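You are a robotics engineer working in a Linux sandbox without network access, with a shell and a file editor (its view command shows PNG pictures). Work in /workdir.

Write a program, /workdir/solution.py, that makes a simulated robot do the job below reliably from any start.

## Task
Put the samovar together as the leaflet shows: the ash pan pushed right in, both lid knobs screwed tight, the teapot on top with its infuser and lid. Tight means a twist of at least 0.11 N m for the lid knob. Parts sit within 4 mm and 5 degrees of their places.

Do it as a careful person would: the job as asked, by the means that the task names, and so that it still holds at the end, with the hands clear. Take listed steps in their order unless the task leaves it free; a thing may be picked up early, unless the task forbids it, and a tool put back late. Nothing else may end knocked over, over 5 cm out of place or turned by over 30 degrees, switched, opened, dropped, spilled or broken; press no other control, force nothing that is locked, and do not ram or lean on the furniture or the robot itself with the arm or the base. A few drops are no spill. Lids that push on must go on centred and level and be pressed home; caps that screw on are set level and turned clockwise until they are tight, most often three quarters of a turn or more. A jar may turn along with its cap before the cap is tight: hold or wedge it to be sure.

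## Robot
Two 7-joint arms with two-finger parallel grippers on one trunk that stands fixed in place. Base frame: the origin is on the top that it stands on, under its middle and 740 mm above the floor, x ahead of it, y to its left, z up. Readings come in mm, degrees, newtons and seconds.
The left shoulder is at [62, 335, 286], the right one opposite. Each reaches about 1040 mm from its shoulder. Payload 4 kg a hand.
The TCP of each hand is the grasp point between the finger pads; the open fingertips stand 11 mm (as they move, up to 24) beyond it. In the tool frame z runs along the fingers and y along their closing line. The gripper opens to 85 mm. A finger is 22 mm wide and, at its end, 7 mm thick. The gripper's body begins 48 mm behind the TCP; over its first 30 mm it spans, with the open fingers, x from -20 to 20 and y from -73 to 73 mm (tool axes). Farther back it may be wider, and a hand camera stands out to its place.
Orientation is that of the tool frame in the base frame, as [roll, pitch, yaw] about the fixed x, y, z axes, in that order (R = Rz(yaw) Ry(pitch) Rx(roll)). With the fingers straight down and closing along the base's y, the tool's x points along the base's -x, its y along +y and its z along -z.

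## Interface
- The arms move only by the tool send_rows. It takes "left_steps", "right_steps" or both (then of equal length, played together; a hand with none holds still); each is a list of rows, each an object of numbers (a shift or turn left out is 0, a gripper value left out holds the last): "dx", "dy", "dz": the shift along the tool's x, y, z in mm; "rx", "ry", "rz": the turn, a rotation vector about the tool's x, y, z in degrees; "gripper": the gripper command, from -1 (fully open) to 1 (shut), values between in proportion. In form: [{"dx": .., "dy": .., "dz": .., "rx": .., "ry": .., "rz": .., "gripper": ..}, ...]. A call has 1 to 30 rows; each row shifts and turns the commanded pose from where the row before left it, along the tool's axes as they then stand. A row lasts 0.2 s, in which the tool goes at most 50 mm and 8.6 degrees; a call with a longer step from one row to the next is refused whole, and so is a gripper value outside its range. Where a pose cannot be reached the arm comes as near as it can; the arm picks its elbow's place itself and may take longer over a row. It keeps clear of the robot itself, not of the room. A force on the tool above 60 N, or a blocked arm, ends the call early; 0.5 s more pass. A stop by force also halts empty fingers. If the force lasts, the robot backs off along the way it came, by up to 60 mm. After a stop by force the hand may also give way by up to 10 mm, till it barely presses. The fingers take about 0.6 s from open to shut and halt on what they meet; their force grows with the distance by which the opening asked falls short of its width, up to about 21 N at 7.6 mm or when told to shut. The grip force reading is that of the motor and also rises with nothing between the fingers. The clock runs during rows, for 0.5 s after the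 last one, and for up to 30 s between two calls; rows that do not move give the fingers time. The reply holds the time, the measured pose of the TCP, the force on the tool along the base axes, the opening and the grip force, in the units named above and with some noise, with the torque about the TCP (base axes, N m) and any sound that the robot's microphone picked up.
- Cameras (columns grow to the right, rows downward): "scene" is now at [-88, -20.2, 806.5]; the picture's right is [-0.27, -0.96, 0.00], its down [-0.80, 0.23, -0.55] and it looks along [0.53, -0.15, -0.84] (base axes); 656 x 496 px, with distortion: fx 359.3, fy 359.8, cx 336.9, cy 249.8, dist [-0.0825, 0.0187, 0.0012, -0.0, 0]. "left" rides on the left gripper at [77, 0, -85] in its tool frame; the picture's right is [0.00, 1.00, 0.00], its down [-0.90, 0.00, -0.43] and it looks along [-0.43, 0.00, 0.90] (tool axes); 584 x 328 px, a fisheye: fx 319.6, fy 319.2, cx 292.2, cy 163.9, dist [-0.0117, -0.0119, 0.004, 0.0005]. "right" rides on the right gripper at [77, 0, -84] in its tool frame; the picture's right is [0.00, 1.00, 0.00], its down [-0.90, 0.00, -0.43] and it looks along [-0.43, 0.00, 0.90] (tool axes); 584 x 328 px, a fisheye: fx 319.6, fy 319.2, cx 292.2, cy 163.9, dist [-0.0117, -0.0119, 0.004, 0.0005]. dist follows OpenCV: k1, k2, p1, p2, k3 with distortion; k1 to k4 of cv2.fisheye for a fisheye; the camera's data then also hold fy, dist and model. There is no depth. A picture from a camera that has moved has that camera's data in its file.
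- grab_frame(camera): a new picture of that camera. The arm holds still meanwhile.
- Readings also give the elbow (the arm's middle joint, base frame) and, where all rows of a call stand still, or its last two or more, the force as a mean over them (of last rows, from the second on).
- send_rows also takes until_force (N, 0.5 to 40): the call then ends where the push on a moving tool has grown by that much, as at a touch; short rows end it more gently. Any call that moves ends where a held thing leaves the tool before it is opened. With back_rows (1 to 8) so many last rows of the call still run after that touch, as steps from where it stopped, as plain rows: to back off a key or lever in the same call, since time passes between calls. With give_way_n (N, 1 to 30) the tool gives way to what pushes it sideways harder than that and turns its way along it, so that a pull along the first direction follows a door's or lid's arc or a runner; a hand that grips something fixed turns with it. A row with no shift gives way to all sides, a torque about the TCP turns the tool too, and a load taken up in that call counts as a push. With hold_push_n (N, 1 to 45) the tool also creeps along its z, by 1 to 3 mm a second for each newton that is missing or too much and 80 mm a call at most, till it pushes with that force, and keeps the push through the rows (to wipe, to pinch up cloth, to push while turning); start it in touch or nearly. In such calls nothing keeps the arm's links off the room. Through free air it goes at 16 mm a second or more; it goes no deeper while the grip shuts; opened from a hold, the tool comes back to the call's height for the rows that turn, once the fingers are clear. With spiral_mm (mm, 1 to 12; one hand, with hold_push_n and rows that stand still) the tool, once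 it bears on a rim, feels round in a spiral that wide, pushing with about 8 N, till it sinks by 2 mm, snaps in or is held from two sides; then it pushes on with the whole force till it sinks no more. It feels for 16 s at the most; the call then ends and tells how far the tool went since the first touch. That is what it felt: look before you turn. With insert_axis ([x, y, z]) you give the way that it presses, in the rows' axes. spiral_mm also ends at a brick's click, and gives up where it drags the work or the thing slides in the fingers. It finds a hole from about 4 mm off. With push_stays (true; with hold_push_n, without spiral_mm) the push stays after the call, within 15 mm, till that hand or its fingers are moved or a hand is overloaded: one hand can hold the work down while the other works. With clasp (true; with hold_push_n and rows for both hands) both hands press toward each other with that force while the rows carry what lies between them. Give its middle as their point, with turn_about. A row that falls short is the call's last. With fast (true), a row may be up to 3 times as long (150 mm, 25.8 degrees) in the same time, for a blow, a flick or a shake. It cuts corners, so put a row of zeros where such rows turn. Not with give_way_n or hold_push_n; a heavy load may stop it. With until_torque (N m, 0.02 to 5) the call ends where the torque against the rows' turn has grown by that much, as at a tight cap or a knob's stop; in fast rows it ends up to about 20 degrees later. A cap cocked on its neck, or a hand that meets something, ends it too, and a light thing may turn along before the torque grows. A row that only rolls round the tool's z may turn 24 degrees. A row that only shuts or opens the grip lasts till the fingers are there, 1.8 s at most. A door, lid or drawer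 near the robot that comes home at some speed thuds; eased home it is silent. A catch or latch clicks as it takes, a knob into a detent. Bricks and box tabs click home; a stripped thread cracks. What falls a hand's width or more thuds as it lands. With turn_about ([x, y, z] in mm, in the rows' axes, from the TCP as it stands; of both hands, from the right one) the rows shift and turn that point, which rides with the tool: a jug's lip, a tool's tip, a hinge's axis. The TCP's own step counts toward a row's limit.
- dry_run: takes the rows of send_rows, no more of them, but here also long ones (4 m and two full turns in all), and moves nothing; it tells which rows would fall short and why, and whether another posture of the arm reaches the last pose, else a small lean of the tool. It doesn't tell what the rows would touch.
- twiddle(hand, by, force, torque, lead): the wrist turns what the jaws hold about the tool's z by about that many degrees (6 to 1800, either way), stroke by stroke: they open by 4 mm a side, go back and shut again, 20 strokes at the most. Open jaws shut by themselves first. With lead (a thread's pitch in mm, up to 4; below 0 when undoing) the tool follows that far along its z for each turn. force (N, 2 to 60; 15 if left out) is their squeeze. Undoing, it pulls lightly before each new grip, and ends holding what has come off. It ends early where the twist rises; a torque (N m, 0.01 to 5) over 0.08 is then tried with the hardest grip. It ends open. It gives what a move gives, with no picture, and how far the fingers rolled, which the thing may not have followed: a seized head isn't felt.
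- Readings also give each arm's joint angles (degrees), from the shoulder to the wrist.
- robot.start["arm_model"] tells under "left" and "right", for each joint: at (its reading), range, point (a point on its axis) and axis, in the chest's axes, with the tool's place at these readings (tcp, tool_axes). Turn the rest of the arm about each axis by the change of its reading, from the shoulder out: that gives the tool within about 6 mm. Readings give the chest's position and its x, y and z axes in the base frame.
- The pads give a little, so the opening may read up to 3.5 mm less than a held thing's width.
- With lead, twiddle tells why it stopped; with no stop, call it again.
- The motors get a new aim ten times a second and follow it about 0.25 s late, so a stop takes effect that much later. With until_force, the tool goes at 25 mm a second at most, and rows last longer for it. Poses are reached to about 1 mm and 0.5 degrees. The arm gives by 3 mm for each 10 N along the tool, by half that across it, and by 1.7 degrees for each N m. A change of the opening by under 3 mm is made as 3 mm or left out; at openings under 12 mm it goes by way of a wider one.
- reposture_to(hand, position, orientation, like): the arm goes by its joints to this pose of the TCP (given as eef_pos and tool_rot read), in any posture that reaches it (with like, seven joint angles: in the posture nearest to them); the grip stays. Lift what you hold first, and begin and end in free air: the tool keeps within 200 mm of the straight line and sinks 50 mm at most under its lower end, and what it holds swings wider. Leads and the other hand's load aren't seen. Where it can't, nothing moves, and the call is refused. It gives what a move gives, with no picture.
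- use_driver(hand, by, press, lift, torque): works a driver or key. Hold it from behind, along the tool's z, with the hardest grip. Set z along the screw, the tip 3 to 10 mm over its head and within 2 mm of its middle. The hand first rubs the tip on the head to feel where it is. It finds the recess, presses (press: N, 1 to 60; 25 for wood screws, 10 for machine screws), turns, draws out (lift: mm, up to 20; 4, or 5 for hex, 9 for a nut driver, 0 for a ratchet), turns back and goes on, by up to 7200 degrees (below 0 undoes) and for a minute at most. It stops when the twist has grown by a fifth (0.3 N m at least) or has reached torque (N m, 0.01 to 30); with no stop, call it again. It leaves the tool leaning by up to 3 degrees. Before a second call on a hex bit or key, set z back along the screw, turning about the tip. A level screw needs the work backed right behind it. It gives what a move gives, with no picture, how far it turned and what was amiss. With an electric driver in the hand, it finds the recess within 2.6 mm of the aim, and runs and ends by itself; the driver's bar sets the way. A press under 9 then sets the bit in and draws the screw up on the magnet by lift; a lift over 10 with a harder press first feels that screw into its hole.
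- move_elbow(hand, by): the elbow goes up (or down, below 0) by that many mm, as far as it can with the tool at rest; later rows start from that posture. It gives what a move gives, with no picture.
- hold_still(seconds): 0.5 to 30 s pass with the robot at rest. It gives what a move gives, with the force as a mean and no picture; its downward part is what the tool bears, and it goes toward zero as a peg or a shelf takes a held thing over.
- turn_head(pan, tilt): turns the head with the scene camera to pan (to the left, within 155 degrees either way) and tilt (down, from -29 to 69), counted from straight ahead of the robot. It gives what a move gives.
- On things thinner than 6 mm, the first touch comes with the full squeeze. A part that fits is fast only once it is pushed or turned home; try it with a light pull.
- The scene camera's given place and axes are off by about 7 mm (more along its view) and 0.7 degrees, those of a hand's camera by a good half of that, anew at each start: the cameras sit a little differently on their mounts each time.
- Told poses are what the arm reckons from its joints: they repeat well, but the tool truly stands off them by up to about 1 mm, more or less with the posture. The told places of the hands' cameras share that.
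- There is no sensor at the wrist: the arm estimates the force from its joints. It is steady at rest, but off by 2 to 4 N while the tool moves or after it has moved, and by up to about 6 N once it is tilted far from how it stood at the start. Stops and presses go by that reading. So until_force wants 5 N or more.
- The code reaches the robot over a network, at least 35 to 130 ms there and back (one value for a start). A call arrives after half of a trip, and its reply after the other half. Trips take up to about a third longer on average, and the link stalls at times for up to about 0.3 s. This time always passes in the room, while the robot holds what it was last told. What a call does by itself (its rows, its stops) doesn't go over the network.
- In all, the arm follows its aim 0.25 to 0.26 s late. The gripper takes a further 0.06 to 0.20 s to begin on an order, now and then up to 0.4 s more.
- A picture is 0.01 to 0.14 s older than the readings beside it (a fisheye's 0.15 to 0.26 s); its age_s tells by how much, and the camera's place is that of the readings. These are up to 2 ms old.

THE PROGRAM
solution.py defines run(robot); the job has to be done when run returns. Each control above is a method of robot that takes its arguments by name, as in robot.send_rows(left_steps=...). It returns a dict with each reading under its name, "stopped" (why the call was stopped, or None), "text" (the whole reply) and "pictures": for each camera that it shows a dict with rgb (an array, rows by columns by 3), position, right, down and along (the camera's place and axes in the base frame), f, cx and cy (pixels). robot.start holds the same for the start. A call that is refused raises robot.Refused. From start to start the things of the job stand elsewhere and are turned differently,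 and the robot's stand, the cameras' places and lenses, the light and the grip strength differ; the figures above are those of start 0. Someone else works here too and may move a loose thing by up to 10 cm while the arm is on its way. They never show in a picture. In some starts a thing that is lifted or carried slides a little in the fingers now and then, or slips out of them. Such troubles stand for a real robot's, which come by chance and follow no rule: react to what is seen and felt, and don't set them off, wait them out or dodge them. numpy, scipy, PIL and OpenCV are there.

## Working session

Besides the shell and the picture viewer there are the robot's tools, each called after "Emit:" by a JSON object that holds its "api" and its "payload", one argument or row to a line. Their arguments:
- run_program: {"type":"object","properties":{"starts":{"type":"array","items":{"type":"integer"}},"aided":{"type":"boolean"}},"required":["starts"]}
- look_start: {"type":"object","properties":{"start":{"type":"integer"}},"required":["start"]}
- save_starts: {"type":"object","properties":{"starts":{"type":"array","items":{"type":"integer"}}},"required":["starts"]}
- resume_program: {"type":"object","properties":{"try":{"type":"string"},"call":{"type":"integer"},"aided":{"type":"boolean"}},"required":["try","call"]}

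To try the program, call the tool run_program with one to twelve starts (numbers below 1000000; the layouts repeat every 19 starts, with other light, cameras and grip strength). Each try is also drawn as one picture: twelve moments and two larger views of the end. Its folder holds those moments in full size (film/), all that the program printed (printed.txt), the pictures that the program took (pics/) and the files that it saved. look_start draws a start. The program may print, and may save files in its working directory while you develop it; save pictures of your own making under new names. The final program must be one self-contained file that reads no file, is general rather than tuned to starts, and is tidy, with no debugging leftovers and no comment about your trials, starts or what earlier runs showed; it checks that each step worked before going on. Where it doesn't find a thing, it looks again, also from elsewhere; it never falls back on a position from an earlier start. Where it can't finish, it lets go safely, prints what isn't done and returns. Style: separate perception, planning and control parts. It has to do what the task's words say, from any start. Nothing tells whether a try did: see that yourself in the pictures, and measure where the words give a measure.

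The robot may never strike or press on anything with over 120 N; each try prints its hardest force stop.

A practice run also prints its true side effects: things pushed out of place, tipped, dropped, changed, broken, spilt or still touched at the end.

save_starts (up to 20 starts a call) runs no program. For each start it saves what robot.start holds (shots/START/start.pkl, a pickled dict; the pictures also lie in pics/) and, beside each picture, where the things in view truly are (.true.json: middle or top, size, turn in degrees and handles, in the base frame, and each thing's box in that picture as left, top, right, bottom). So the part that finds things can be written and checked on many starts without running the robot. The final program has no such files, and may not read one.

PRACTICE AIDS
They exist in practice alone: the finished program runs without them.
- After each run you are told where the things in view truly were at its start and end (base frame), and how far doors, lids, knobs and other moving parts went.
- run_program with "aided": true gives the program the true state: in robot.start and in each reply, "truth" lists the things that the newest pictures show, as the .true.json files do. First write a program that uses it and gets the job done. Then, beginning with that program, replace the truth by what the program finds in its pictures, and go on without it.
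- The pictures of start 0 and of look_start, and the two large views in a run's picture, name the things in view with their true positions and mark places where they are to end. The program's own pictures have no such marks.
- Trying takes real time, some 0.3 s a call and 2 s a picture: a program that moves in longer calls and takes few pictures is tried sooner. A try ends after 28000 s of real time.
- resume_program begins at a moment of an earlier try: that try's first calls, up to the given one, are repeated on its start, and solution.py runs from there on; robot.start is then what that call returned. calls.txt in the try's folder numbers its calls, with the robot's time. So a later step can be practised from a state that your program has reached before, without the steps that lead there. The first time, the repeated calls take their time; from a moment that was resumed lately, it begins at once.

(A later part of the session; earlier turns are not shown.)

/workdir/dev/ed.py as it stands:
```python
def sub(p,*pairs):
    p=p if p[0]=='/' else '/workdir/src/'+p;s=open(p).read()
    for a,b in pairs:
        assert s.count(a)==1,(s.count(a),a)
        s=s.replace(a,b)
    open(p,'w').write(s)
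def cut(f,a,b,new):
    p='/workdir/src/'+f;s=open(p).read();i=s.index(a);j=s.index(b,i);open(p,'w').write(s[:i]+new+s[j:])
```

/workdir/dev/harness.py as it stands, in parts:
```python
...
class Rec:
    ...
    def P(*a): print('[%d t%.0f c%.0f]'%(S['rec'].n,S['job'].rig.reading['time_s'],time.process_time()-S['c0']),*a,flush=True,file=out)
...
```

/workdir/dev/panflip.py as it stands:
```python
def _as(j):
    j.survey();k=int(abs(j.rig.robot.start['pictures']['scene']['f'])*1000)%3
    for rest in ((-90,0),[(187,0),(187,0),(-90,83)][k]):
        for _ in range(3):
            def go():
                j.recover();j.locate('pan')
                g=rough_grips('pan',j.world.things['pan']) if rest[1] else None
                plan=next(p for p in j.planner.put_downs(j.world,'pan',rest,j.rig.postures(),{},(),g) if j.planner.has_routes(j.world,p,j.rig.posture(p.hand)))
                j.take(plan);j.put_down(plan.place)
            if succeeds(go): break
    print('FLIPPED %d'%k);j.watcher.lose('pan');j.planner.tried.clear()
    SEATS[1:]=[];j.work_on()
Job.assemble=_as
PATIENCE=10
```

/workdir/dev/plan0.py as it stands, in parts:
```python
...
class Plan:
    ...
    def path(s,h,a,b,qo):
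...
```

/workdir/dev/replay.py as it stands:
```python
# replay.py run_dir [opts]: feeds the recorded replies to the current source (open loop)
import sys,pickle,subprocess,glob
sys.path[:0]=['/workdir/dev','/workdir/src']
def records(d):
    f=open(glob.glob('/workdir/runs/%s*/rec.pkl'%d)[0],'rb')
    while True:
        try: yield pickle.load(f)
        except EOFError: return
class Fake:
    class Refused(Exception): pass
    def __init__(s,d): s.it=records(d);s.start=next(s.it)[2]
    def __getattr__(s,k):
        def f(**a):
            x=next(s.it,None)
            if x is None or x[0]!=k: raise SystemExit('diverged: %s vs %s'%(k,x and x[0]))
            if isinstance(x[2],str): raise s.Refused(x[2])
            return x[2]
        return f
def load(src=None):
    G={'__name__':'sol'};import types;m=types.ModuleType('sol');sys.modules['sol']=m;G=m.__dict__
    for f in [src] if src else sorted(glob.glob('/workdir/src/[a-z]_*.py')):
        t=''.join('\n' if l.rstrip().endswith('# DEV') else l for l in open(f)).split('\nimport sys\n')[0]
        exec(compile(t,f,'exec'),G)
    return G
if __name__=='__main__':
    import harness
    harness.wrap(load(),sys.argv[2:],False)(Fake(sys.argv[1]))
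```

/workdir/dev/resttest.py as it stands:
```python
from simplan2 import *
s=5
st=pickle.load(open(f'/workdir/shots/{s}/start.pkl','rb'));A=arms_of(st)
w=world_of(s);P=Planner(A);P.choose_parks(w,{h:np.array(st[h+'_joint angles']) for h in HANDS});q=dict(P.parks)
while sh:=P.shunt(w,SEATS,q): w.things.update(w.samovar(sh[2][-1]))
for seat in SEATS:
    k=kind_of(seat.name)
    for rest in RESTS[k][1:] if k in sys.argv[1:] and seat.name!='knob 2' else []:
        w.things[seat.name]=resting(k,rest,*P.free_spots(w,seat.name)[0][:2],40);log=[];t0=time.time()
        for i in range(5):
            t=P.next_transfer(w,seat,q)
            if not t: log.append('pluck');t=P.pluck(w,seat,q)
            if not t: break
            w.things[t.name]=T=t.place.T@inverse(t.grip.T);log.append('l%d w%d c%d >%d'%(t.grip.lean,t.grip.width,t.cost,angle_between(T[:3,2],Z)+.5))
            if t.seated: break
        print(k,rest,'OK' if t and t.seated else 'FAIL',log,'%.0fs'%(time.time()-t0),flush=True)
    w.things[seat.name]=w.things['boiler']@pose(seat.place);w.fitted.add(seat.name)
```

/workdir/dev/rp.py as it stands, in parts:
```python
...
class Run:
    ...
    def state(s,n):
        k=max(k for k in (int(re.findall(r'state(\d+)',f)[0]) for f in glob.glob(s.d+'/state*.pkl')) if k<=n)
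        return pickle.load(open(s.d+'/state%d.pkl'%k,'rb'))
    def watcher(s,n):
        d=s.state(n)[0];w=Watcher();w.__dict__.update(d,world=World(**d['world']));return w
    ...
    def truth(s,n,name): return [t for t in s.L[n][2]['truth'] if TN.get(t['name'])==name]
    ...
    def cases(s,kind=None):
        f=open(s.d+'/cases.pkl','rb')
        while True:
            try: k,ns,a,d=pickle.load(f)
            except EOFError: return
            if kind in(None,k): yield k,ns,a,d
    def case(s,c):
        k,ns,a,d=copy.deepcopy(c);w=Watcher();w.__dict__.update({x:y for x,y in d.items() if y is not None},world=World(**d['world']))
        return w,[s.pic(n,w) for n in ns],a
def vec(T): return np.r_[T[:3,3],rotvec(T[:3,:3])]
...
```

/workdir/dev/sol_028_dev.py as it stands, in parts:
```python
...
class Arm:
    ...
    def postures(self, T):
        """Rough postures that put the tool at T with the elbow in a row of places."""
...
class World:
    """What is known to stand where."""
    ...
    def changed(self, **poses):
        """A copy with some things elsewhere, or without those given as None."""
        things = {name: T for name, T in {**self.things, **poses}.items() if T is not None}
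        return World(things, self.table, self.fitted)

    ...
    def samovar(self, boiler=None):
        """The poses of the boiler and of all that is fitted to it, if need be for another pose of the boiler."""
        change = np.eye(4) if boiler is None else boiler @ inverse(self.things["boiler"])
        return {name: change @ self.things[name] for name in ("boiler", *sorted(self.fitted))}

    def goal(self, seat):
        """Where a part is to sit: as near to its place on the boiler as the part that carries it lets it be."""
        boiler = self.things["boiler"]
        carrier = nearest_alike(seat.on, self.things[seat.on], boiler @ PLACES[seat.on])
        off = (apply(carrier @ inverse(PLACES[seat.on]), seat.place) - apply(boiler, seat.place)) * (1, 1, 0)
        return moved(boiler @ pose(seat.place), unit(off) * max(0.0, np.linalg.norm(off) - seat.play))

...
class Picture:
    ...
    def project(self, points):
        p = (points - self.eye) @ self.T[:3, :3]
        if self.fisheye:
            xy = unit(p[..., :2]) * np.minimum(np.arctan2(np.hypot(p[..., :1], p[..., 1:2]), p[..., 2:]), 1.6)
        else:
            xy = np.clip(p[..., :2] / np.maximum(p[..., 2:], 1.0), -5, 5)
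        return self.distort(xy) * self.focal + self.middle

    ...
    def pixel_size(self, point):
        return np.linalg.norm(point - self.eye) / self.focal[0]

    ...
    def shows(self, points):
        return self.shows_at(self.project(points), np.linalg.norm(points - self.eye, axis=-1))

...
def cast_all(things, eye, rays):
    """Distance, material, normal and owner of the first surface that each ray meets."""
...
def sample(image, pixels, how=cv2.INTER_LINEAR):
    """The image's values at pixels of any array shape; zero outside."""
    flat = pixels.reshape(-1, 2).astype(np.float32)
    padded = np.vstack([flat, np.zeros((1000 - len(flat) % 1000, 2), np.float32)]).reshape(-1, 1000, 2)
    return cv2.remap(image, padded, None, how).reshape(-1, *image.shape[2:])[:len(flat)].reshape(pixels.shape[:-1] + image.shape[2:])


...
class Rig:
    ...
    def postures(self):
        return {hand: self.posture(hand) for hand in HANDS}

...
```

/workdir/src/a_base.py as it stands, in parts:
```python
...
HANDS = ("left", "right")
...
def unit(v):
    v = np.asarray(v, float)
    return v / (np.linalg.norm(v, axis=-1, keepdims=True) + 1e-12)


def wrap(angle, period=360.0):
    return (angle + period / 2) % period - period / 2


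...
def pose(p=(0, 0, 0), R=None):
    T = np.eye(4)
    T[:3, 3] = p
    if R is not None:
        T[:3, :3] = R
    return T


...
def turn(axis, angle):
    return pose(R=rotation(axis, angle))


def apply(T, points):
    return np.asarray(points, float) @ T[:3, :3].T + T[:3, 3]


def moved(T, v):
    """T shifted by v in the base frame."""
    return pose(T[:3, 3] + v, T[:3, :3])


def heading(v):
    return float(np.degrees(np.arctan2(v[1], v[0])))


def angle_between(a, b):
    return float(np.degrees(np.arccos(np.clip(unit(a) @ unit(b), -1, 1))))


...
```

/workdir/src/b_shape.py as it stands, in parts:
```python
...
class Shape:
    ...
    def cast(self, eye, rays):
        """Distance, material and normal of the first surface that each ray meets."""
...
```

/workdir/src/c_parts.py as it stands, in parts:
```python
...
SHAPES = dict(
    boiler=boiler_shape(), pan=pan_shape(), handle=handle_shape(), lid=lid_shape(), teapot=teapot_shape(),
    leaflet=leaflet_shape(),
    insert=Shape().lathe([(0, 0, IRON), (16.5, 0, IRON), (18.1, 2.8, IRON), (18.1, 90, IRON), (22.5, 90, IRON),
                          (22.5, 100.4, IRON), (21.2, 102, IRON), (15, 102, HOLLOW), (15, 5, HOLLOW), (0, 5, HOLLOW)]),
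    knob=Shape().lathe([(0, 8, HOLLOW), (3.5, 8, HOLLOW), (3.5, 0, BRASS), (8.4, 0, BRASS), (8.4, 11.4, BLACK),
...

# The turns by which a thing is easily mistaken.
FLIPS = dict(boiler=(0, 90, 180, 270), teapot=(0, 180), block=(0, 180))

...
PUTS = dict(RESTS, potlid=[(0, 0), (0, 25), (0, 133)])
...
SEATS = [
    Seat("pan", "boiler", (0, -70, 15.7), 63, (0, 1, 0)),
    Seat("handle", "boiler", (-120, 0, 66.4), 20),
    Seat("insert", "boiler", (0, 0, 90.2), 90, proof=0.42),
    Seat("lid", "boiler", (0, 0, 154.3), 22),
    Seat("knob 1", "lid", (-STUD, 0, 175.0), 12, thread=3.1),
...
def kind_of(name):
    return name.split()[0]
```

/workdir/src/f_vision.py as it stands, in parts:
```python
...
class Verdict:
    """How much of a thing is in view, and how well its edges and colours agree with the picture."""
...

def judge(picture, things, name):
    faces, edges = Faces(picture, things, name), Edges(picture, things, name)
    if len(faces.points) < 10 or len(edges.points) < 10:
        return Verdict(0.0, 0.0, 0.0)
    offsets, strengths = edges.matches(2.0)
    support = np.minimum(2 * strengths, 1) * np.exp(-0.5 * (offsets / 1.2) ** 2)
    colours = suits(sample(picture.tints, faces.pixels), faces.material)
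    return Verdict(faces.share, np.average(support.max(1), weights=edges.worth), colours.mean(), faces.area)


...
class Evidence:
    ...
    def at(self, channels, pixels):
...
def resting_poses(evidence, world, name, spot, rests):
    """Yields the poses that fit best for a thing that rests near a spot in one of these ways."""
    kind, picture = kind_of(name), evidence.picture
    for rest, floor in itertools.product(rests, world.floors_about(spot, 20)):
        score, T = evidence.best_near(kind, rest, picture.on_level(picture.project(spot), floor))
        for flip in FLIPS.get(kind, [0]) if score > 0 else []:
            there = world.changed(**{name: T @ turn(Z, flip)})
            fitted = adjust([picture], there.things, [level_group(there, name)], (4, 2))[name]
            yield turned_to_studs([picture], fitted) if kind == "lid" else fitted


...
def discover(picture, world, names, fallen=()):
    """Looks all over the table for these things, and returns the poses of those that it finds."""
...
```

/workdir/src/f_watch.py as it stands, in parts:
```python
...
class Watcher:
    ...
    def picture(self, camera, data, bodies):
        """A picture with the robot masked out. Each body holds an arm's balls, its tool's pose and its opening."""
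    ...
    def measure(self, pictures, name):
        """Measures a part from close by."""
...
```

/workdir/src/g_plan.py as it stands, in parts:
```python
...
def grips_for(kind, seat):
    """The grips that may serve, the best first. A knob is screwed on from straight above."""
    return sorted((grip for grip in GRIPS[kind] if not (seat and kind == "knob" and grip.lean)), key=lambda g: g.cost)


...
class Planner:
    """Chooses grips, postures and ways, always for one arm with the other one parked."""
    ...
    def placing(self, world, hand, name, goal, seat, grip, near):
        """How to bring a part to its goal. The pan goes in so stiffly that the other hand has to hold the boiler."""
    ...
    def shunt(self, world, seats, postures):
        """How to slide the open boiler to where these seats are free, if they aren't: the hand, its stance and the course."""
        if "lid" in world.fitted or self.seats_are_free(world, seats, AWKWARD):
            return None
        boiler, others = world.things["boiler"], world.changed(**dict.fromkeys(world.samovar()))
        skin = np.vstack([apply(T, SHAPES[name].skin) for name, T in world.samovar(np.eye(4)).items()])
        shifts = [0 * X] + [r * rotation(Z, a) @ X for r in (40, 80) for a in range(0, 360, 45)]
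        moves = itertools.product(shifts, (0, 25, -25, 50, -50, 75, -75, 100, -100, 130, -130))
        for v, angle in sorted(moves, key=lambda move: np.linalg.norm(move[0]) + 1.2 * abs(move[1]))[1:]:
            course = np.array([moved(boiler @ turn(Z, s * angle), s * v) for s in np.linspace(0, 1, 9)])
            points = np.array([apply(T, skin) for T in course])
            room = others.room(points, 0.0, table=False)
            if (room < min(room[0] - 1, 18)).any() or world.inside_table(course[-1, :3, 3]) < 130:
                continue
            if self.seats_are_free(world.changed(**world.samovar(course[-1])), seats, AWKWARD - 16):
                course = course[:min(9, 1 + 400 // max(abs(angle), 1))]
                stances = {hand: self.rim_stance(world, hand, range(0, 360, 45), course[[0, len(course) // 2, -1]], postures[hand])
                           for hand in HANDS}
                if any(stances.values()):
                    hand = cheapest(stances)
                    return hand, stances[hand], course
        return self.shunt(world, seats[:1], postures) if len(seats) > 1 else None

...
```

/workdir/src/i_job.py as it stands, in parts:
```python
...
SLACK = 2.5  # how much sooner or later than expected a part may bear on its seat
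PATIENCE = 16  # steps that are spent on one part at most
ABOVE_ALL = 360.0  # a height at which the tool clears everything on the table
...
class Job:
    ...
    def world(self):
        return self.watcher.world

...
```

View /tmp/m.png

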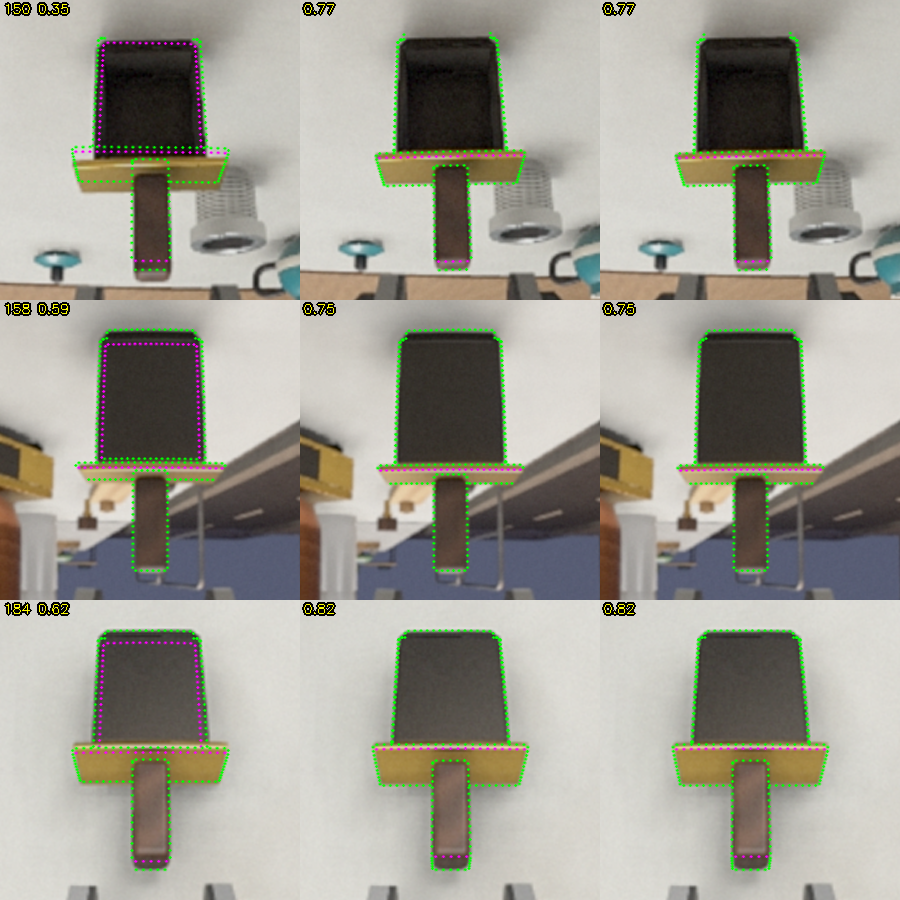

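```bash
cd /workdir; cat > dev/panset.py <<'E'
from rp import *
import os
out=[]
for d in sorted(glob.glob('/workdir/runs/035_*')+glob.glob('/workdir/runs/034_*')+glob.glob('/workdir/runs/028_*')):
    R=Run(os.path.basename(d))
    for c in R.cases('measure'):
        if c[2][0]!='pan' or 'pan' in c[3]['world']['fitted']: continue
        t=R.truth(c[1][-1],'pan')
        if not t: continue
        w,ps,a=R.case(c)
        try: w.measure(ps,'pan')
        except Trouble: continue
        T=w.world.things['pan'];t=t[0]
        if abs(angle_between(T[:3,2],Z)-t['tilt'])>10 or abs(wrap(heading(T[:3,0])-t['yaw']))>20 and abs(T[2,0])<.5: continue
        for p in ps:
            # texture within the tray's face
            facing=unit(p.eye-apply(T,(0,30,10)))@T[:3,2]
            z=20.8 if facing>0 else .3
            g=np.mgrid[-17:17.1:1,12:52:1,z:z+.1].reshape(3,-1).T;P=apply(T,g)
            rays=unit(P-p.eye);dep=SHAPES['pan'].cast(apply(inverse(T),p.eye),rays@T[:3,:3])[0]
            ok=p.shows(P)&(dep>np.linalg.norm(P-p.eye,axis=1)-2)
            if ok.sum()<200: continue
            v=np.log(sample(cv2.GaussianBlur(p.rgb.mean(2),(0,0),1.),p.project(P[ok]))+.02);A=np.c_[g[ok,:2],np.ones(ok.sum())]
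            res=(v-A@np.linalg.lstsq(A,v)[0]).std()
            out.append((facing,res,t['tilt'],judge(p,w.world.things,'pan').quality))
out=np.array(out)
for m in (out[:,0]>.2,out[:,0]<-.2): print(m.sum(),np.percentile(out[m,1],[0,5,25,50,75,95,100]).round(3).tolist(),np.percentile(out[m,3],[0,5,25,50,75,95,100]))
E
dev/py dev/panset.py
```

```text
160 [0.134, 0.176, 0.235, 0.278, 0.34, 0.438, 0.533] [0.35 0.55 0.67 0.71 0.74 0.79 0.83]
18 [0.019, 0.02, 0.023, 0.028, 0.041, 0.087, 0.112] [0.51 0.56 0.66 0.73 0.76 0.81 0.85]
```

```bash
cd /workdir; cat > /tmp/e.py <<'E'
from ed import *
sub('f_vision.py',("""def judge(picture""",'''def pan_is_flipped(picture, things):
    """Whether a picture shows the pan's plain bottom where its shaded hollow should be, or the other way round."""
    T, eye = things["pan"], picture.eye
    facing = unit(eye - apply(T, (0, 30, 10))) @ T[:3, 2]
    grid = np.mgrid[-17:18, 12:52, 1:2].reshape(3, -1).T
    points = apply(T, grid * (1, 1, 20.8 if facing > 0 else 0.3))
    seen = picture.shows(points) & (cast_all(things, eye, unit(points - eye))[0] > np.linalg.norm(points - eye, axis=1) - 2)
    if seen.mean() < 0.5 or abs(facing) < 0.3 or picture.pixel_size(T[:3, 3]) > 0.8:
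        return False
    shade = np.log(sample(cv2.GaussianBlur(picture.rgb.mean(2), (0, 0), 1), picture.project(points[seen])) + 0.02)
    unevenness = np.std(shade - grid[seen] @ np.linalg.lstsq(grid[seen], shade, rcond=None)[0])
    return unevenness < 0.08 if facing > 0 else unevenness > 0.17


def judge(picture'''),("""    return Verdict(faces.share, np.average(support""","""    if name == "pan" and pan_is_flipped(picture, things):
        colours = 0.6 * colours
    return Verdict(faces.share, np.average(support"""))
E
dev/py /tmp/e.py; dev/py /tmp/t.py; cat > /tmp/t.py <<'E'
from rp import *
import time,os
def costs(pl,world):
    out=[]
    for seat in SEATS[:6]:
        c=min((g.cost+p.cost for g,h in itertools.product(grips_for(kind_of(seat.name),seat)[:60],HANDS) if (p:=pl.placing(world,h,seat.name,world.goal(seat),seat,g,pl.parks[h]))),default=999)
        out.append(int(c))
        things = world.changed(**{each.name: None for each in SEATS if each.name not in world.fitted}).things
        world = World({**things, seat.name: world.goal(seat)}, world.table, world.fitted | {seat.name})
    return out
R=Run('035_start234')
for n in sorted(k for k in (int(re.findall(r'state(\d+)',f)[0]) for f in glob.glob(R.d+'/state*.pkl')) if k<250):
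    w=R.watcher(n);rig=R.at(n);pl=Planner(rig.arms);pl.parks=R.state(n)[1];t=time.time()
    s=pl.shunt(w.world,SEATS[:1],rig.postures());print(n,vec(w.world.things['boiler'])[[0,1,5]].round(),costs(pl,w.world),'->',s and (s[0],vec(s[2][-1])[[0,1,5]].round(),len(s[2]),costs(pl,w.world.changed(boiler=s[2][-1]))))
E
dev/py /tmp/t.py
```

```text
150 1.0369041613050731 Verdict(share=0.9733333333333334, edges=np.float64(0.3989331030517176), colours=np.float32(0.870518), area=np.float64(7400.560466039433))
158 1.1262025278116756 Verdict(share=1.0, edges=np.float64(0.608854798108956), colours=np.float32(0.5811433), area=np.float64(9938.041432700647))
   [ 581.75  136.31   62.7   -28.36 -111.26  111.26] 0.7470111184459228
   [ 581.75  136.31   62.7   -28.36 -111.26  111.26] 0.7470111184459228
184 0.9085405705022076 Verdict(share=1.0, edges=np.float64(0.6685982938553992), colours=np.float32(0.555134), area=np.float64(7376.862786373824))
   [ 575.98  115.23   27.62   -0.5  -179.64   10.99] 0.8173066522600719
   [ 575.98  115.23   27.62   -0.5  -179.64   10.99] 0.8173066522600719
78 [201. 125.  14.] [999, 16, 15, 7, 8, 7] -> ('right', array([201., 125., -36.]), 5, [999, 19, 15, 7, 8, 7])
104 [197. 115. -25.] [999, 19, 15, 7, 8, 7] -> ('right', array([253., 172., -25.]), 9, [67, 18, 15, 7, 7, 6])
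129 [244. 171. -28.] [999, 23, 15, 7, 8, 7] -> ('left', array([284., 171., -28.]), 9, [63, 18, 15, 7, 7, 6])
143 [168. 186. -26.] [999, 999, 17, 8, 20, 7] -> ('right', array([168., 186., -76.]), 9, [56, 999, 16, 8, 20, 7])
171 [162. 160. -51.] [999, 999, 16, 8, 14, 7] -> ('right', array([162., 160., -76.]), 9, [58, 999, 16, 8, 13, 8])
197 [154. 151. -57.] [999, 999, 16, 8, 13, 7] -> ('right', array([154., 151., -82.]), 9, [51, 999, 16, 8, 11, 8])
223 [159. 141. -70.] [999, 999, 16, 8, 12, 8] -> ('right', array([159., 141., -95.]), 9, [52, 33, 16, 8, 10, 8])
249 [162. 130. -84.] [52, 33, 16, 8, 8, 8] -> None
```

```bash
cd /workdir; cat > /tmp/e.py <<'E'
from ed import *
sub('g_plan.py',("""            course = np.array([moved(boiler @ turn(Z, s * angle), s * v) for s in np.linspace(0, 1, 9)])
""","""            goal, angle = moved(boiler @ turn(Z, angle), v), angle + np.sign(angle) * RIM_PLAY
            course = np.array([moved(boiler @ turn(Z, s * angle), s * v) for s in np.linspace(0, 1, 9)])
"""),("world.samovar(course[-1])","world.samovar(goal)"),("1 + 400 // max(abs(angle), 1)","1 + 500 // max(abs(angle), 1)"),
("BULK = ","RIM_PLAY = 12  # by how much less than the fingers at its rim the boiler turns\nBULK = "))
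sub('c_parts.py',("block=(0, 180))","block=(0, 180), pan=(0, 180))"),("# The turns by which","# The turns about the vertical by which"))
sub('f_vision.py',("""        for flip in FLIPS.get(kind, [0]) if score > 0 else []:
            there = world.changed(**{name: T @ turn(Z, flip)})
""","""        about = pose(apply(T, SHAPES[kind].centre * Z))
        for flip in FLIPS.get(kind, [0]) if score > 0 else []:
            there = world.changed(**{name: about @ turn(Z, flip) @ inverse(about) @ T})
"""))
sub('i_job.py',("PATIENCE = 16","PATIENCE = 20"))
E
dev/py /tmp/e.py; cat > /tmp/t.py <<'E'
from rp import *
R=Run('035_start235')
for c in R.cases('review'):
    n=c[1][-1]
    if 100<n<190 and R.L[n][1]['camera']!='scene':
        w,ps,a=R.case(c);p=ps[0];W=w.world
        T=discover(p,W.changed(pan=None),['pan'],{'pan'}).get('pan')
        if T is not None: v=judge(p,{**W.things,'pan':T},'pan');print(n,heading(T[:3,0]),angle_between(T[:3,2],Z),v.quality,[(t['yaw'],t['tilt']) for t in R.truth(n,'pan')])
E
dev/py /tmp/t.py; python3 dev/build.py dev
```

```text
111 150.38213755663497 173.00000013111017 0.7299318679848185 [(150.0, 173)]
124 150.12790917303374 172.99999998383262 0.7758690547133319 [(150.0, 173)]
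150 150.60948356676832 89.99999999436135 0.7083444126432761 [(150.0, 90)]
158 151.39868253631883 89.99999986821408 0.7470111184459228 [(150.0, 90)]
184 179.68308233939598 173.0000000889363 0.8173066522600719 [(180.0, 173)]
2876 lines
```

Emit:
{"api": "run_program", "payload": {
  "starts": [224,225,237,238,239,240,241,242,243,244,245,246],
  "aided": true
}}

```text
start 224: the program ran to its end; ended at 968 s after 497 calls; force stops 0; side effects: none; picture: runs/036_start224/film.png
truly, at the start (base frame, mm): samovar boiler middle [239.0, 234.0, 90.0], turned -40.0 degrees; ash pan middle [517.0, 152.0, 14.0], turned -88.0 degrees; tap handle middle [437.0, -73.0, 24.0], turned 66.0 degrees; charcoal insert middle [356.0, 5.0, 51.0], turned 12.0 degrees; boiler lid middle [164.0, 11.0, 16.0], turned 44.0 degrees; teapot ring middle [475.0, 339.0, 16.0], turned -88.0 degrees; enamel teapot middle [643.0, 455.0, 36.0], turned -173.0 degrees; tea infuser middle [563.0, 273.0, 26.0], turned 159.0 degrees; teapot lid middle [756.0, 323.0, 16.0], turned -100.0 degrees; lid knob middle [349.0, -162.0, 11.0], turned 122.0 degrees; lid knob middle [472.0, -102.0, 11.0], turned 12.0 degrees; small parts block middle [311.0, -134.0, 15.0], turned 42.0 degrees; samovar leaflet middle [378.0, 578.0, 133.0], turned 42.0 degrees
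truly, at the end (base frame, mm): samovar boiler middle [323.0, 193.0, 90.0], turned -32.0 degrees; ash pan middle [326.0, 119.0, 29.0], turned -32.0 degrees; tap handle middle [257.0, 234.0, 90.0], turned 148.0 degrees; boiler lid middle [358.0, 171.0, 170.0], turned -33.0 degrees; teapot ring middle [359.0, 170.0, 200.0], turned -91.0 degrees; enamel teapot middle [358.0, 170.0, 246.0], turned -32.0 degrees; tea infuser middle [359.0, 169.0, 268.0], turned 142.0 degrees; teapot lid middle [358.0, 170.0, 303.0], turned -132.0 degrees; lid knob middle [312.0, 201.0, 192.0], turned -55.0 degrees; lid knob middle [404.0, 141.0, 192.0], turned -37.0 degrees; samovar leaflet middle [378.0, 578.0, 133.0], turned 42.0 degrees
497 The samovar is assembled.
497 END real 2728 s

start 225: the program ran to its end; ended at 980 s after 391 calls; force stops 0; side effects: st lid on the floor; st lid knob0 on the floor; picture: runs/036_start225/film.png
truly, at the start (base frame, mm): samovar boiler middle [272.0, 172.0, 90.0], turned 141.0 degrees; ash pan middle [450.0, 226.0, 14.0], turned -19.0 degrees; tap handle middle [474.0, 111.0, 24.0], turned -25.0 degrees; charcoal insert middle [448.0, -14.0, 51.0], turned -99.0 degrees; boiler lid middle [104.0, -140.0, 16.0], turned -66.0 degrees; teapot ring middle [648.0, 210.0, 16.0], turned 88.0 degrees; enamel teapot middle [502.0, 505.0, 36.0], turned -124.0 degrees; tea infuser middle [612.0, 326.0, 26.0], turned 108.0 degrees; teapot lid middle [749.0, 422.0, 16.0], turned -145.0 degrees; lid knob middle [252.0, -46.0, 11.0], turned -80.0 degrees; lid knob middle [345.0, 15.0, 11.0], turned 156.0 degrees; samovar leaflet middle [251.0, 638.0, 133.0], turned 59.0 degrees; small parts block middle [317.0, -81.0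, 15.0], turned 50.0 degrees
truly, at the end (base frame, mm): samovar boiler middle [270.0, 189.0, 90.0], turned 145.0 degrees; tap handle middle [333.0, 145.0, 90.0], turned -35.0 degrees; charcoal insert middle [235.0, 213.0, 141.0], turned -60.0 degrees; boiler lid middle [483.0, -610.0, -714.0], turned 126.0 degrees; teapot ring middle [648.0, 210.0, 16.0], turned 88.0 degrees; enamel teapot middle [502.0, 505.0, 36.0], turned -124.0 degrees; tea infuser middle [612.0, 326.0, 26.0], turned 108.0 degrees; teapot lid middle [749.0, 422.0, 16.0], turned -145.0 degrees; lid knob middle [345.0, 15.0, 11.0], turned 156.0 degrees; samovar leaflet middle [251.0, 638.0, 133.0], turned 59.0 degrees
134 the lid lies otherwise than planned
246 the samovar is not where it was
256 the knob 1 is not at its seat
265 reposture_to was refused: it found no way there; not
319 the samovar is not where it was
326 the samovar is nowhere to be seen
330 the samovar is nowhere to be seen
334 the samovar is nowhere to be seen
338 the samovar is nowhere to be seen
342 the samovar is nowhere to be seen
346 the samovar is nowhere to be seen
350 the samovar is nowhere to be seen
354 the samovar is nowhere to be seen
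358 the samovar is nowhere to be seen
362 the samovar is nowhere to be seen
366 the samovar is nowhere to be seen
370 the samovar is nowhere to be seen
374 the samovar is nowhere to be seen
378 the samovar is nowhere to be seen
382 the samovar is nowhere to be seen
391 Not done: knob 1, knob 2, ring, teapot, infuser, pot
391 END real 2812 s

start 237: the program ran to its end; ended at 935 s after 463 calls; force stops 0; side effects: none; picture: runs/036_start237/film.png
truly, at the start (base frame, mm): samovar boiler middle [305.0, 43.0, 90.0], turned -69.0 degrees; ash pan middle [541.0, 54.0, 14.0], turned -82.0 degrees; tap handle middle [230.0, -86.0, 24.0], turned 143.0 degrees; charcoal insert middle [413.0, -110.0, 51.0], turned -40.0 degrees; boiler lid middle [73.0, -161.0, 16.0], turned -48.0 degrees; teapot ring middle [518.0, 261.0, 16.0], turned 18.0 degrees; enamel teapot middle [725.0, 276.0, 36.0], turned -99.0 degrees; tea infuser middle [695.0, 70.0, 26.0], turned 148.0 degrees; teapot lid middle [825.0, 178.0, 16.0], turned -142.0 degrees; lid knob middle [399.0, -244.0, 11.0], turned 35.0 degrees; lid knob middle [514.0, -124.0, 11.0], turned -64.0 degrees; samovar leaflet middle [382.0, 481.0, 133.0], turned 28.0 degrees; small parts block middle [338.0, -213.0, 15.0], turned 39.0 degrees
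truly, at the end (base frame, mm): samovar boiler middle [408.0, 53.0, 90.0], turned -70.0 degrees; ash pan middle [366.0, -8.0, 30.0], turned -70.0 degrees; tap handle middle [382.0, 125.0, 90.0], turned 109.0 degrees; boiler lid middle [421.0, 13.0, 170.0], turned 111.0 degrees; teapot ring middle [422.0, 14.0, 200.0], turned -23.0 degrees; enamel teapot middle [422.0, 14.0, 246.0], turned -70.0 degrees; tea infuser middle [422.0, 14.0, 268.0], turned 123.0 degrees; teapot lid middle [422.0, 14.0, 303.0], turned -167.0 degrees; lid knob middle [402.0, 64.0, 192.0], turned -40.0 degrees; lid knob middle [441.0, -39.0, 192.0], turned 17.0 degrees; samovar leaflet middle [382.0, 481.0, 133.0], turned 28.0 degrees
25 the views of the boiler don't agree
463 The samovar is assembled.
463 END real 2682 s

start 238: the program ran to its end; ended at 1165 s after 578 calls; force stops 0; side effects: none; picture: runs/036_start238/film.png
truly, at the start (base frame, mm): samovar boiler middle [388.0, 167.0, 90.0], turned 55.0 degrees; ash pan middle [636.0, 157.0, 14.0], turned 23.0 degrees; tap handle middle [536.0, 97.0, 24.0], turned -161.0 degrees; charcoal insert middle [255.0, 53.0, 51.0], turned -17.0 degrees; boiler lid middle [115.0, -106.0, 16.0], turned -152.0 degrees; teapot ring middle [537.0, 321.0, 16.0], turned -83.0 degrees; enamel teapot middle [635.0, 601.0, 36.0], turned 62.0 degrees; tea infuser middle [642.0, 443.0, 26.0], turned 79.0 degrees; teapot lid middle [792.0, 409.0, 16.0], turned -57.0 degrees; lid knob middle [426.0, -138.0, 11.0], turned -76.0 degrees; lid knob middle [476.0, -75.0, 11.0], turned -92.0 degrees; samovar leaflet middle [366.0, 616.0, 133.0], turned 58.0 degrees; small parts block middle [388.0, -103.0, 15.0], turned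 49.0 degrees
truly, at the end (base frame, mm): samovar boiler middle [407.0, 158.0, 90.0], turned 79.0 degrees; ash pan middle [476.0, 188.0, 29.0], turned 79.0 degrees; tap handle middle [393.0, 82.0, 90.0], turned -102.0 degrees; boiler lid middle [415.0, 199.0, 170.0], turned -100.0 degrees; teapot ring middle [416.0, 201.0, 200.0], turned -108.0 degrees; enamel teapot middle [415.0, 201.0, 246.0], turned 79.0 degrees; tea infuser middle [415.0, 201.0, 268.0], turned 23.0 degrees; teapot lid middle [416.0, 200.0, 303.0], turned -83.0 degrees; lid knob middle [405.0, 145.0, 192.0], turned -160.0 degrees; lid knob middle [425.0, 253.0, 192.0], turned 128.0 degrees; samovar leaflet middle [365.0, 616.0, 133.0], turned 58.0 degrees
90 (left hand): the held thing left the tool; the comma
255 in row 3 (left hand): the held thing left the tool; 
258 the lid slipped out
299 (left hand): the held thing left the tool; the comma
306 there is no way to bring the knob 1 to its seat
578 The samovar is assembled.
578 END real 3271 s

start 239: the program ran to its end; ended at 970 s after 505 calls; force stops 0; side effects: none; picture: runs/036_start239/film.png
truly, at the start (base frame, mm): samovar boiler middle [421.0, 38.0, 90.0], turned 139.0 degrees; ash pan middle [504.0, 186.0, 14.0], turned 28.0 degrees; tap handle middle [335.0, -107.0, 24.0], turned 172.0 degrees; charcoal insert middle [172.0, 135.0, 51.0], turned 79.0 degrees; boiler lid middle [106.0, -140.0, 16.0], turned 112.0 degrees; teapot ring middle [258.0, 170.0, 16.0], turned -177.0 degrees; enamel teapot middle [598.0, 431.0, 36.0], turned 139.0 degrees; tea infuser middle [647.0, 277.0, 26.0], turned 170.0 degrees; teapot lid middle [816.0, 235.0, 16.0], turned -3.0 degrees; lid knob middle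 [347.0, -255.0, 27.0], turned -54.0 degrees; lid knob middle [475.0, -145.0, 11.0], turned -115.0 degrees; small parts block middle [356.0, -215.0, 15.0], turned 57.0 degrees; samovar leaflet middle [275.0, 536.0, 133.0], turned 26.0 degrees
truly, at the end (base frame, mm): samovar boiler middle [417.0, 30.0, 90.0], turned 139.0 degrees; tap handle middle [476.0, -20.0, 90.0], turned 139.0 degrees; boiler lid middle [387.0, 58.0, 170.0], turned 137.0 degrees; teapot ring middle [386.0, 59.0, 200.0], turned 176.0 degrees; enamel teapot middle [386.0, 59.0, 246.0], turned 139.0 degrees; tea infuser middle [385.0, 59.0, 268.0], turned 130.0 degrees; teapot lid middle [384.0, 58.0, 303.0], turned -28.0 degrees; lid knob middle [346.0, 96.0, 192.0], turned -33.0 degrees; lid knob middle [427.0, 21.0, 192.0], turned 93.0 degrees; samovar leaflet middle [275.0, 536.0, 133.0], turned 26.0 degrees
40 in row 3 (left hand): the held thing left the tool; 
46 the pan lies otherwise than planned
218 (left hand): the held thing left the tool; the comma
223 there is no way to bring the knob 1 to its seat
257 the knob 1 lies otherwise than planned
505 The samovar is assembled.
505 END real 2846 s

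start 240: the program ran to its end; ended at 913 s after 474 calls; force stops 0; side effects: none; picture: runs/036_start240/film.png
truly, at the start (base frame, mm): samovar boiler middle [363.0, 177.0, 90.0], turned -47.0 degrees; ash pan middle [572.0, 60.0, 14.0], turned 76.0 degrees; tap handle middle [236.0, 10.0, 24.0], turned -7.0 degrees; charcoal insert middle [345.0, 22.0, 51.0], turned 145.0 degrees; boiler lid middle [72.0, -139.0, 16.0], turned -125.0 degrees; teapot ring middle [153.0, 192.0, 16.0], turned -20.0 degrees; enamel teapot middle [511.0, 316.0, 36.0], turned -49.0 degrees; tea infuser middle [564.0, 203.0, 26.0], turned -136.0 degrees; teapot lid middle [707.0, 425.0, 16.0], turned 155.0 degrees; lid knob middle [364.0, -248.0, 11.0], turned -74.0 degrees; lid knob middle [398.0, -144.0, 11.0], turned -40.0 degrees; small parts block middle [298.0, -198.0, 15.0], turned 43.0 degrees; samovar leaflet middle [361.0, 497.0, 133.0], turned 43.0 degrees
truly, at the end (base frame, mm): samovar boiler middle [401.0, 221.0, 90.0], turned -70.0 degrees; ash pan middle [358.0, 161.0, 29.0], turned -70.0 degrees; tap handle middle [375.0, 294.0, 90.0], turned 108.0 degrees; boiler lid middle [414.0, 181.0, 170.0], turned -69.0 degrees; teapot ring middle [417.0, 182.0, 200.0], turned -93.0 degrees; enamel teapot middle [418.0, 182.0, 246.0], turned -70.0 degrees; tea infuser middle [418.0, 181.0, 268.0], turned -147.0 degrees; teapot lid middle [418.0, 181.0, 303.0], turned 115.0 degrees; lid knob middle [434.0, 129.0, 192.0], turned -57.0 degrees; lid knob middle [394.0, 232.0, 192.0], turned -17.0 degrees; samovar leaflet middle [361.0, 497.0, 133.0], turned 43.0 degrees
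235 the knob 1 lies otherwise than planned
362 the ring is not where it was
474 The samovar is assembled.
474 END real 2757 s

start 241: the program ran to its end; ended at 908 s after 452 calls; force stops 0; side effects: none; picture: runs/036_start241/film.png
truly, at the start (base frame, mm): samovar boiler middle [479.0, 126.0, 90.0], turned 4.0 degrees; ash pan middle [443.0, 273.0, 14.0], turned -62.0 degrees; tap handle middle [552.0, 253.0, 24.0], turned 89.0 degrees; charcoal insert middle [718.0, 200.0, 51.0], turned -165.0 degrees; boiler lid middle [895.0, 109.0, 16.0], turned -143.0 degrees; teapot ring middle [285.0, 291.0, 16.0], turned 91.0 degrees; enamel teapot middle [273.0, 58.0, 36.0], turned 75.0 degrees; tea infuser middle [269.0, 197.0, 26.0], turned -96.0 degrees; teapot lid middle [156.0, 253.0, 16.0], turned 0.0 degrees; lid knob middle [681.0, 435.0, 11.0], turned 124.0 degrees; lid knob middle [620.0, 393.0, 11.0], turned 110.0 degrees; samovar leaflet middle [325.0, -191.0, 133.0], turned -172.0 degrees; small parts block middle [718.0, 341.0, 15.0], turned -175.0 degrees
truly, at the end (base frame, mm): samovar boiler middle [486.0, 107.0, 90.0], turned 31.0 degrees; ash pan middle [554.0, 76.0, 30.0], turned 30.0 degrees; tap handle middle [420.0, 67.0, 90.0], turned -146.0 degrees; boiler lid middle [523.0, 130.0, 170.0], turned -149.0 degrees; teapot ring middle [524.0, 130.0, 200.0], turned -179.0 degrees; enamel teapot middle [523.0, 129.0, 246.0], turned 31.0 degrees; tea infuser middle [523.0, 128.0, 268.0], turned 175.0 degrees; teapot lid middle [524.0, 128.0, 303.0], turned -180.0 degrees; lid knob middle [475.0, 101.0, 192.0], turned -31.0 degrees; samovar leaflet middle [325.0, -191.0, 133.0], turned -172.0 degrees
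281 the knob 2 lies otherwise than planned
452 The samovar is assembled.
452 END real 2655 s

start 242: the program ran to its end; ended at 974 s after 251 calls; force stops 0; side effects: none; picture: runs/036_start242/film.png
truly, at the start (base frame, mm): samovar boiler middle [304.0, 195.0, 90.0], turned 48.0 degrees; ash pan middle [497.0, 165.0, 14.0], turned 166.0 degrees; tap handle middle [304.0, -191.0, 24.0], turned -176.0 degrees; charcoal insert middle [163.0, 289.0, 51.0], turned 26.0 degrees; boiler lid middle [164.0, -38.0, 16.0], turned -48.0 degrees; teapot ring middle [778.0, 384.0, 16.0], turned -97.0 degrees; enamel teapot middle [455.0, 390.0, 36.0], turned 56.0 degrees; tea infuser middle [557.0, 331.0, 26.0], turned 159.0 degrees; teapot lid middle [657.0, 325.0, 16.0], turned 142.0 degrees; lid knob middle [362.0, -120.0, 11.0], turned 63.0 degrees; lid knob middle [390.0, 13.0, 11.0], turned 21.0 degrees; samovar leaflet middle [223.0, 586.0, 133.0], turned 48.0 degrees; small parts block middle [317.0, -70.0, 15.0], turned 58.0 degrees
truly, at the end (base frame, mm): samovar boiler middle [304.0, 195.0, 90.0], turned 48.0 degrees; ash pan middle [497.0, 165.0, 14.0], turned 166.0 degrees; tap handle middle [304.0, -191.0, 24.0], turned -176.0 degrees; charcoal insert middle [163.0, 289.0, 51.0], turned 26.0 degrees; boiler lid middle [164.0, -38.0, 16.0], turned -48.0 degrees; teapot ring middle [778.0, 384.0, 16.0], turned -97.0 degrees; enamel teapot middle [455.0, 390.0, 36.0], turned 56.0 degrees; tea infuser middle [557.0, 331.0, 26.0], turned 159.0 degrees; teapot lid middle [657.0, 325.0, 16.0], turned 142.0 degrees; lid knob middle [362.0, -120.0, 11.0], turned 63.0 degrees; lid knob middle [390.0, 13.0, 11.0], turned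 21.0 degrees; samovar leaflet middle [223.0, 586.0, 133.0], turned 48.0 degrees
24 the boiler is nowhere to be seen
78 the pan is nowhere on the table
83 the pan is not at its seat
97 the pan is nowhere on the table
103 the pan is not at its seat
115 the pan is nowhere on the table
121 the pan is not at its seat
133 the pan is nowhere on the table
139 the pan is not at its seat
151 the pan is nowhere on the table
157 the pan is not at its seat
169 the pan is nowhere on the table
175 the pan is not at its seat
187 the pan is nowhere on the table
193 the pan is not at its seat
205 the pan is nowhere on the table
211 the pan is not at its seat
223 the pan is nowhere on the table
229 the pan is not at its seat
243 the pan is nowhere on the table
249 the pan is not at its seat
251 Not done: pan, handle, insert, lid, knob 1, knob 2, 
251 END real 2498 s

start 243: the program ran to its end; ended at 978 s after 486 calls; force stops 0; side effects: none; picture: runs/036_start243/film.png
truly, at the start (base frame, mm): samovar boiler middle [239.0, 234.0, 90.0], turned -40.0 degrees; ash pan middle [517.0, 152.0, 14.0], turned -88.0 degrees; tap handle middle [437.0, -73.0, 24.0], turned 66.0 degrees; charcoal insert middle [356.0, 5.0, 51.0], turned 12.0 degrees; boiler lid middle [164.0, 11.0, 16.0], turned 44.0 degrees; teapot ring middle [475.0, 339.0, 16.0], turned -88.0 degrees; enamel teapot middle [643.0, 455.0, 36.0], turned -173.0 degrees; tea infuser middle [563.0, 273.0, 26.0], turned 159.0 degrees; teapot lid middle [756.0, 323.0, 16.0], turned -100.0 degrees; lid knob middle [349.0, -162.0, 11.0], turned 122.0 degrees; lid knob middle [472.0, -102.0, 11.0], turned 12.0 degrees; samovar leaflet middle [378.0, 578.0, 133.0], turned 42.0 degrees; small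 parts block middle [311.0, -134.0, 15.0], turned 42.0 degrees
truly, at the end (base frame, mm): samovar boiler middle [279.0, 240.0, 90.0], turned -63.0 degrees; ash pan middle [244.0, 174.0, 29.0], turned -63.0 degrees; tap handle middle [243.0, 309.0, 90.0], turned 119.0 degrees; boiler lid middle [298.0, 203.0, 170.0], turned 117.0 degrees; teapot ring middle [298.0, 201.0, 200.0], turned -120.0 degrees; enamel teapot middle [298.0, 202.0, 246.0], turned -63.0 degrees; tea infuser middle [299.0, 201.0, 268.0], turned 112.0 degrees; teapot lid middle [298.0, 202.0, 303.0], turned -132.0 degrees; lid knob middle [323.0, 154.0, 192.0], turned 0.0 degrees; lid knob middle [273.0, 252.0, 192.0], turned 99.0 degrees; samovar leaflet middle [378.0, 578.0, 133.0], turned 42.0 degrees
461 there is no way to bring the handle to its seat
476 there is no way to bring the handle to its seat
486 The samovar is assembled.
486 END real 2887 s

start 244: the program ran to its end; ended at 848 s after 436 calls; force stops 0; side effects: none; picture: runs/036_start244/film.png
truly, at the start (base frame, mm): samovar boiler middle [272.0, 172.0, 90.0], turned 141.0 degrees; ash pan middle [450.0, 226.0, 14.0], turned -19.0 degrees; tap handle middle [474.0, 111.0, 24.0], turned -25.0 degrees; charcoal insert middle [448.0, -14.0, 51.0], turned -99.0 degrees; boiler lid middle [104.0, -140.0, 16.0], turned -66.0 degrees; teapot ring middle [648.0, 210.0, 16.0], turned 88.0 degrees; enamel teapot middle [502.0, 505.0, 36.0], turned -124.0 degrees; tea infuser middle [612.0, 326.0, 26.0], turned 108.0 degrees; teapot lid middle [749.0, 422.0, 16.0], turned -145.0 degrees; lid knob middle [252.0, -46.0, 11.0], turned -80.0 degrees; lid knob middle [345.0, 15.0, 11.0], turned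 156.0 degrees; small parts block middle [317.0, -81.0, 15.0], turned 50.0 degrees; samovar leaflet middle [251.0, 638.0, 133.0], turned 59.0 degrees
truly, at the end (base frame, mm): samovar boiler middle [267.0, 166.0, 90.0], turned 141.0 degrees; ash pan middle [272.0, 240.0, 30.0], turned 141.0 degrees; tap handle middle [328.0, 117.0, 90.0], turned -39.0 degrees; boiler lid middle [234.0, 193.0, 170.0], turned -39.0 degrees; teapot ring middle [234.0, 191.0, 200.0], turned 65.0 degrees; enamel teapot middle [234.0, 191.0, 246.0], turned 142.0 degrees; tea infuser middle [234.0, 190.0, 268.0], turned 54.0 degrees; teapot lid middle [234.0, 191.0, 303.0], turned 161.0 degrees; lid knob middle [277.0, 159.0, 192.0], turned -80.0 degrees; lid knob middle [191.0, 228.0, 192.0], turned -126.0 degrees; samovar leaflet middle [251.0, 638.0, 133.0], turned 59.0 degrees
436 The samovar is assembled.
436 END real 2602 s

start 245: the program ran to its end; ended at 847 s after 430 calls; force stops 0; side effects: none; picture: runs/036_start245/film.png
truly, at the start (base frame, mm): samovar boiler middle [359.0, 243.0, 90.0], turned 66.0 degrees; ash pan middle [583.0, 161.0, 14.0], turned 133.0 degrees; tap handle middle [221.0, -175.0, 24.0], turned 139.0 degrees; charcoal insert middle [147.0, 196.0, 51.0], turned 177.0 degrees; boiler lid middle [164.0, -68.0, 16.0], turned -48.0 degrees; teapot ring middle [462.0, 85.0, 16.0], turned 148.0 degrees; enamel teapot middle [610.0, 513.0, 36.0], turned 129.0 degrees; tea infuser middle [685.0, 307.0, 26.0], turned 42.0 degrees; teapot lid middle [778.0, 511.0, 16.0], turned -174.0 degrees; lid knob middle [300.0, -59.0, 11.0], turned 121.0 degrees; lid knob middle [423.0, -7.0, 11.0], turned 142.0 degrees; samovar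 leaflet middle [351.0, 615.0, 133.0], turned 45.0 degrees; small parts block middle [335.0, -99.0, 15.0], turned 30.0 degrees
truly, at the end (base frame, mm): samovar boiler middle [350.0, 251.0, 90.0], turned 90.0 degrees; ash pan middle [411.0, 295.0, 30.0], turned 91.0 degrees; tap handle middle [350.0, 174.0, 90.0], turned -88.0 degrees; boiler lid middle [350.0, 294.0, 170.0], turned 91.0 degrees; teapot ring middle [350.0, 293.0, 200.0], turned 164.0 degrees; enamel teapot middle [350.0, 293.0, 246.0], turned 90.0 degrees; tea infuser middle [350.0, 292.0, 268.0], turned 43.0 degrees; teapot lid middle [350.0, 292.0, 303.0], turned 156.0 degrees; lid knob middle [351.0, 239.0, 192.0], turned 105.0 degrees; lid knob middle [349.0, 349.0, 192.0], turned 124.0 degrees; samovar leaflet middle [351.0, 615.0, 133.0], turned 45.0 degrees
430 The samovar is assembled.
430 END real 2561 s

start 246: the program ran to its end; ended at 1080 s after 482 calls; force stops 0; side effects: none; picture: runs/036_start246/film.png
truly, at the start (base frame, mm): samovar boiler middle [257.0, 139.0, 90.0], turned 13.0 degrees; ash pan middle [562.0, 116.0, 14.0], turned 115.0 degrees; tap handle middle [353.0, -30.0, 24.0], turned -120.0 degrees; charcoal insert middle [453.0, -158.0, 51.0], turned 151.0 degrees; boiler lid middle [121.0, -74.0, 16.0], turned 138.0 degrees; teapot ring middle [820.0, 297.0, 16.0], turned 99.0 degrees; enamel teapot middle [522.0, 410.0, 36.0], turned -150.0 degrees; tea infuser middle [603.0, 337.0, 26.0], turned 147.0 degrees; teapot lid middle [671.0, 166.0, 16.0], turned -134.0 degrees; lid knob middle [385.0, -246.0, 11.0], turned 33.0 degrees; lid knob middle [398.0, -112.0, 33.0], turned 37.0 degrees; small parts block middle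 [351.0, -147.0, 15.0], turned 37.0 degrees; samovar leaflet middle [293.0, 543.0, 133.0], turned 44.0 degrees
truly, at the end (base frame, mm): samovar boiler middle [279.0, 134.0, 90.0], turned 44.0 degrees; ash pan middle [352.0, 120.0, 29.0], turned 44.0 degrees; tap handle middle [224.0, 80.0, 90.0], turned -135.0 degrees; charcoal insert middle [310.0, 164.0, 141.0], turned -168.0 degrees; boiler lid middle [518.0, 509.0, 16.0], turned -158.0 degrees; teapot ring middle [820.0, 297.0, 16.0], turned 99.0 degrees; enamel teapot middle [527.0, 402.0, 36.0], turned -159.0 degrees; tea infuser middle [603.0, 337.0, 26.0], turned 147.0 degrees; teapot lid middle [671.0, 166.0, 16.0], turned -134.0 degrees; lid knob middle [467.0, 489.0, 38.0], turned -107.0 degrees; lid knob middle [398.0, -112.0, 33.0], turned 37.0 degrees; samovar leaflet middle [286.0, 551.0, 133.0], turned 46.0 degrees
284 the samovar is not where it was
294 the knob 1 is not at its seat
325 the knob 1 has gone
380 the samovar is not where it was
388 the samovar is nowhere to be seen
394 the samovar is nowhere to be seen
400 the samovar is nowhere to be seen
406 the samovar is nowhere to be seen
412 the samovar is nowhere to be seen
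418 the samovar is nowhere to be seen
424 the samovar is nowhere to be seen
430 the samovar is nowhere to be seen
436 the samovar is nowhere to be seen
442 the samovar is nowhere to be seen
448 the samovar is nowhere to be seen
454 the samovar is nowhere to be seen
460 the samovar is nowhere to be seen
466 the samovar is nowhere to be seen
472 the samovar is nowhere to be seen
482 Not done: knob 1, knob 2, ring, teapot, infuser, pot
482 END real 3155 s
```

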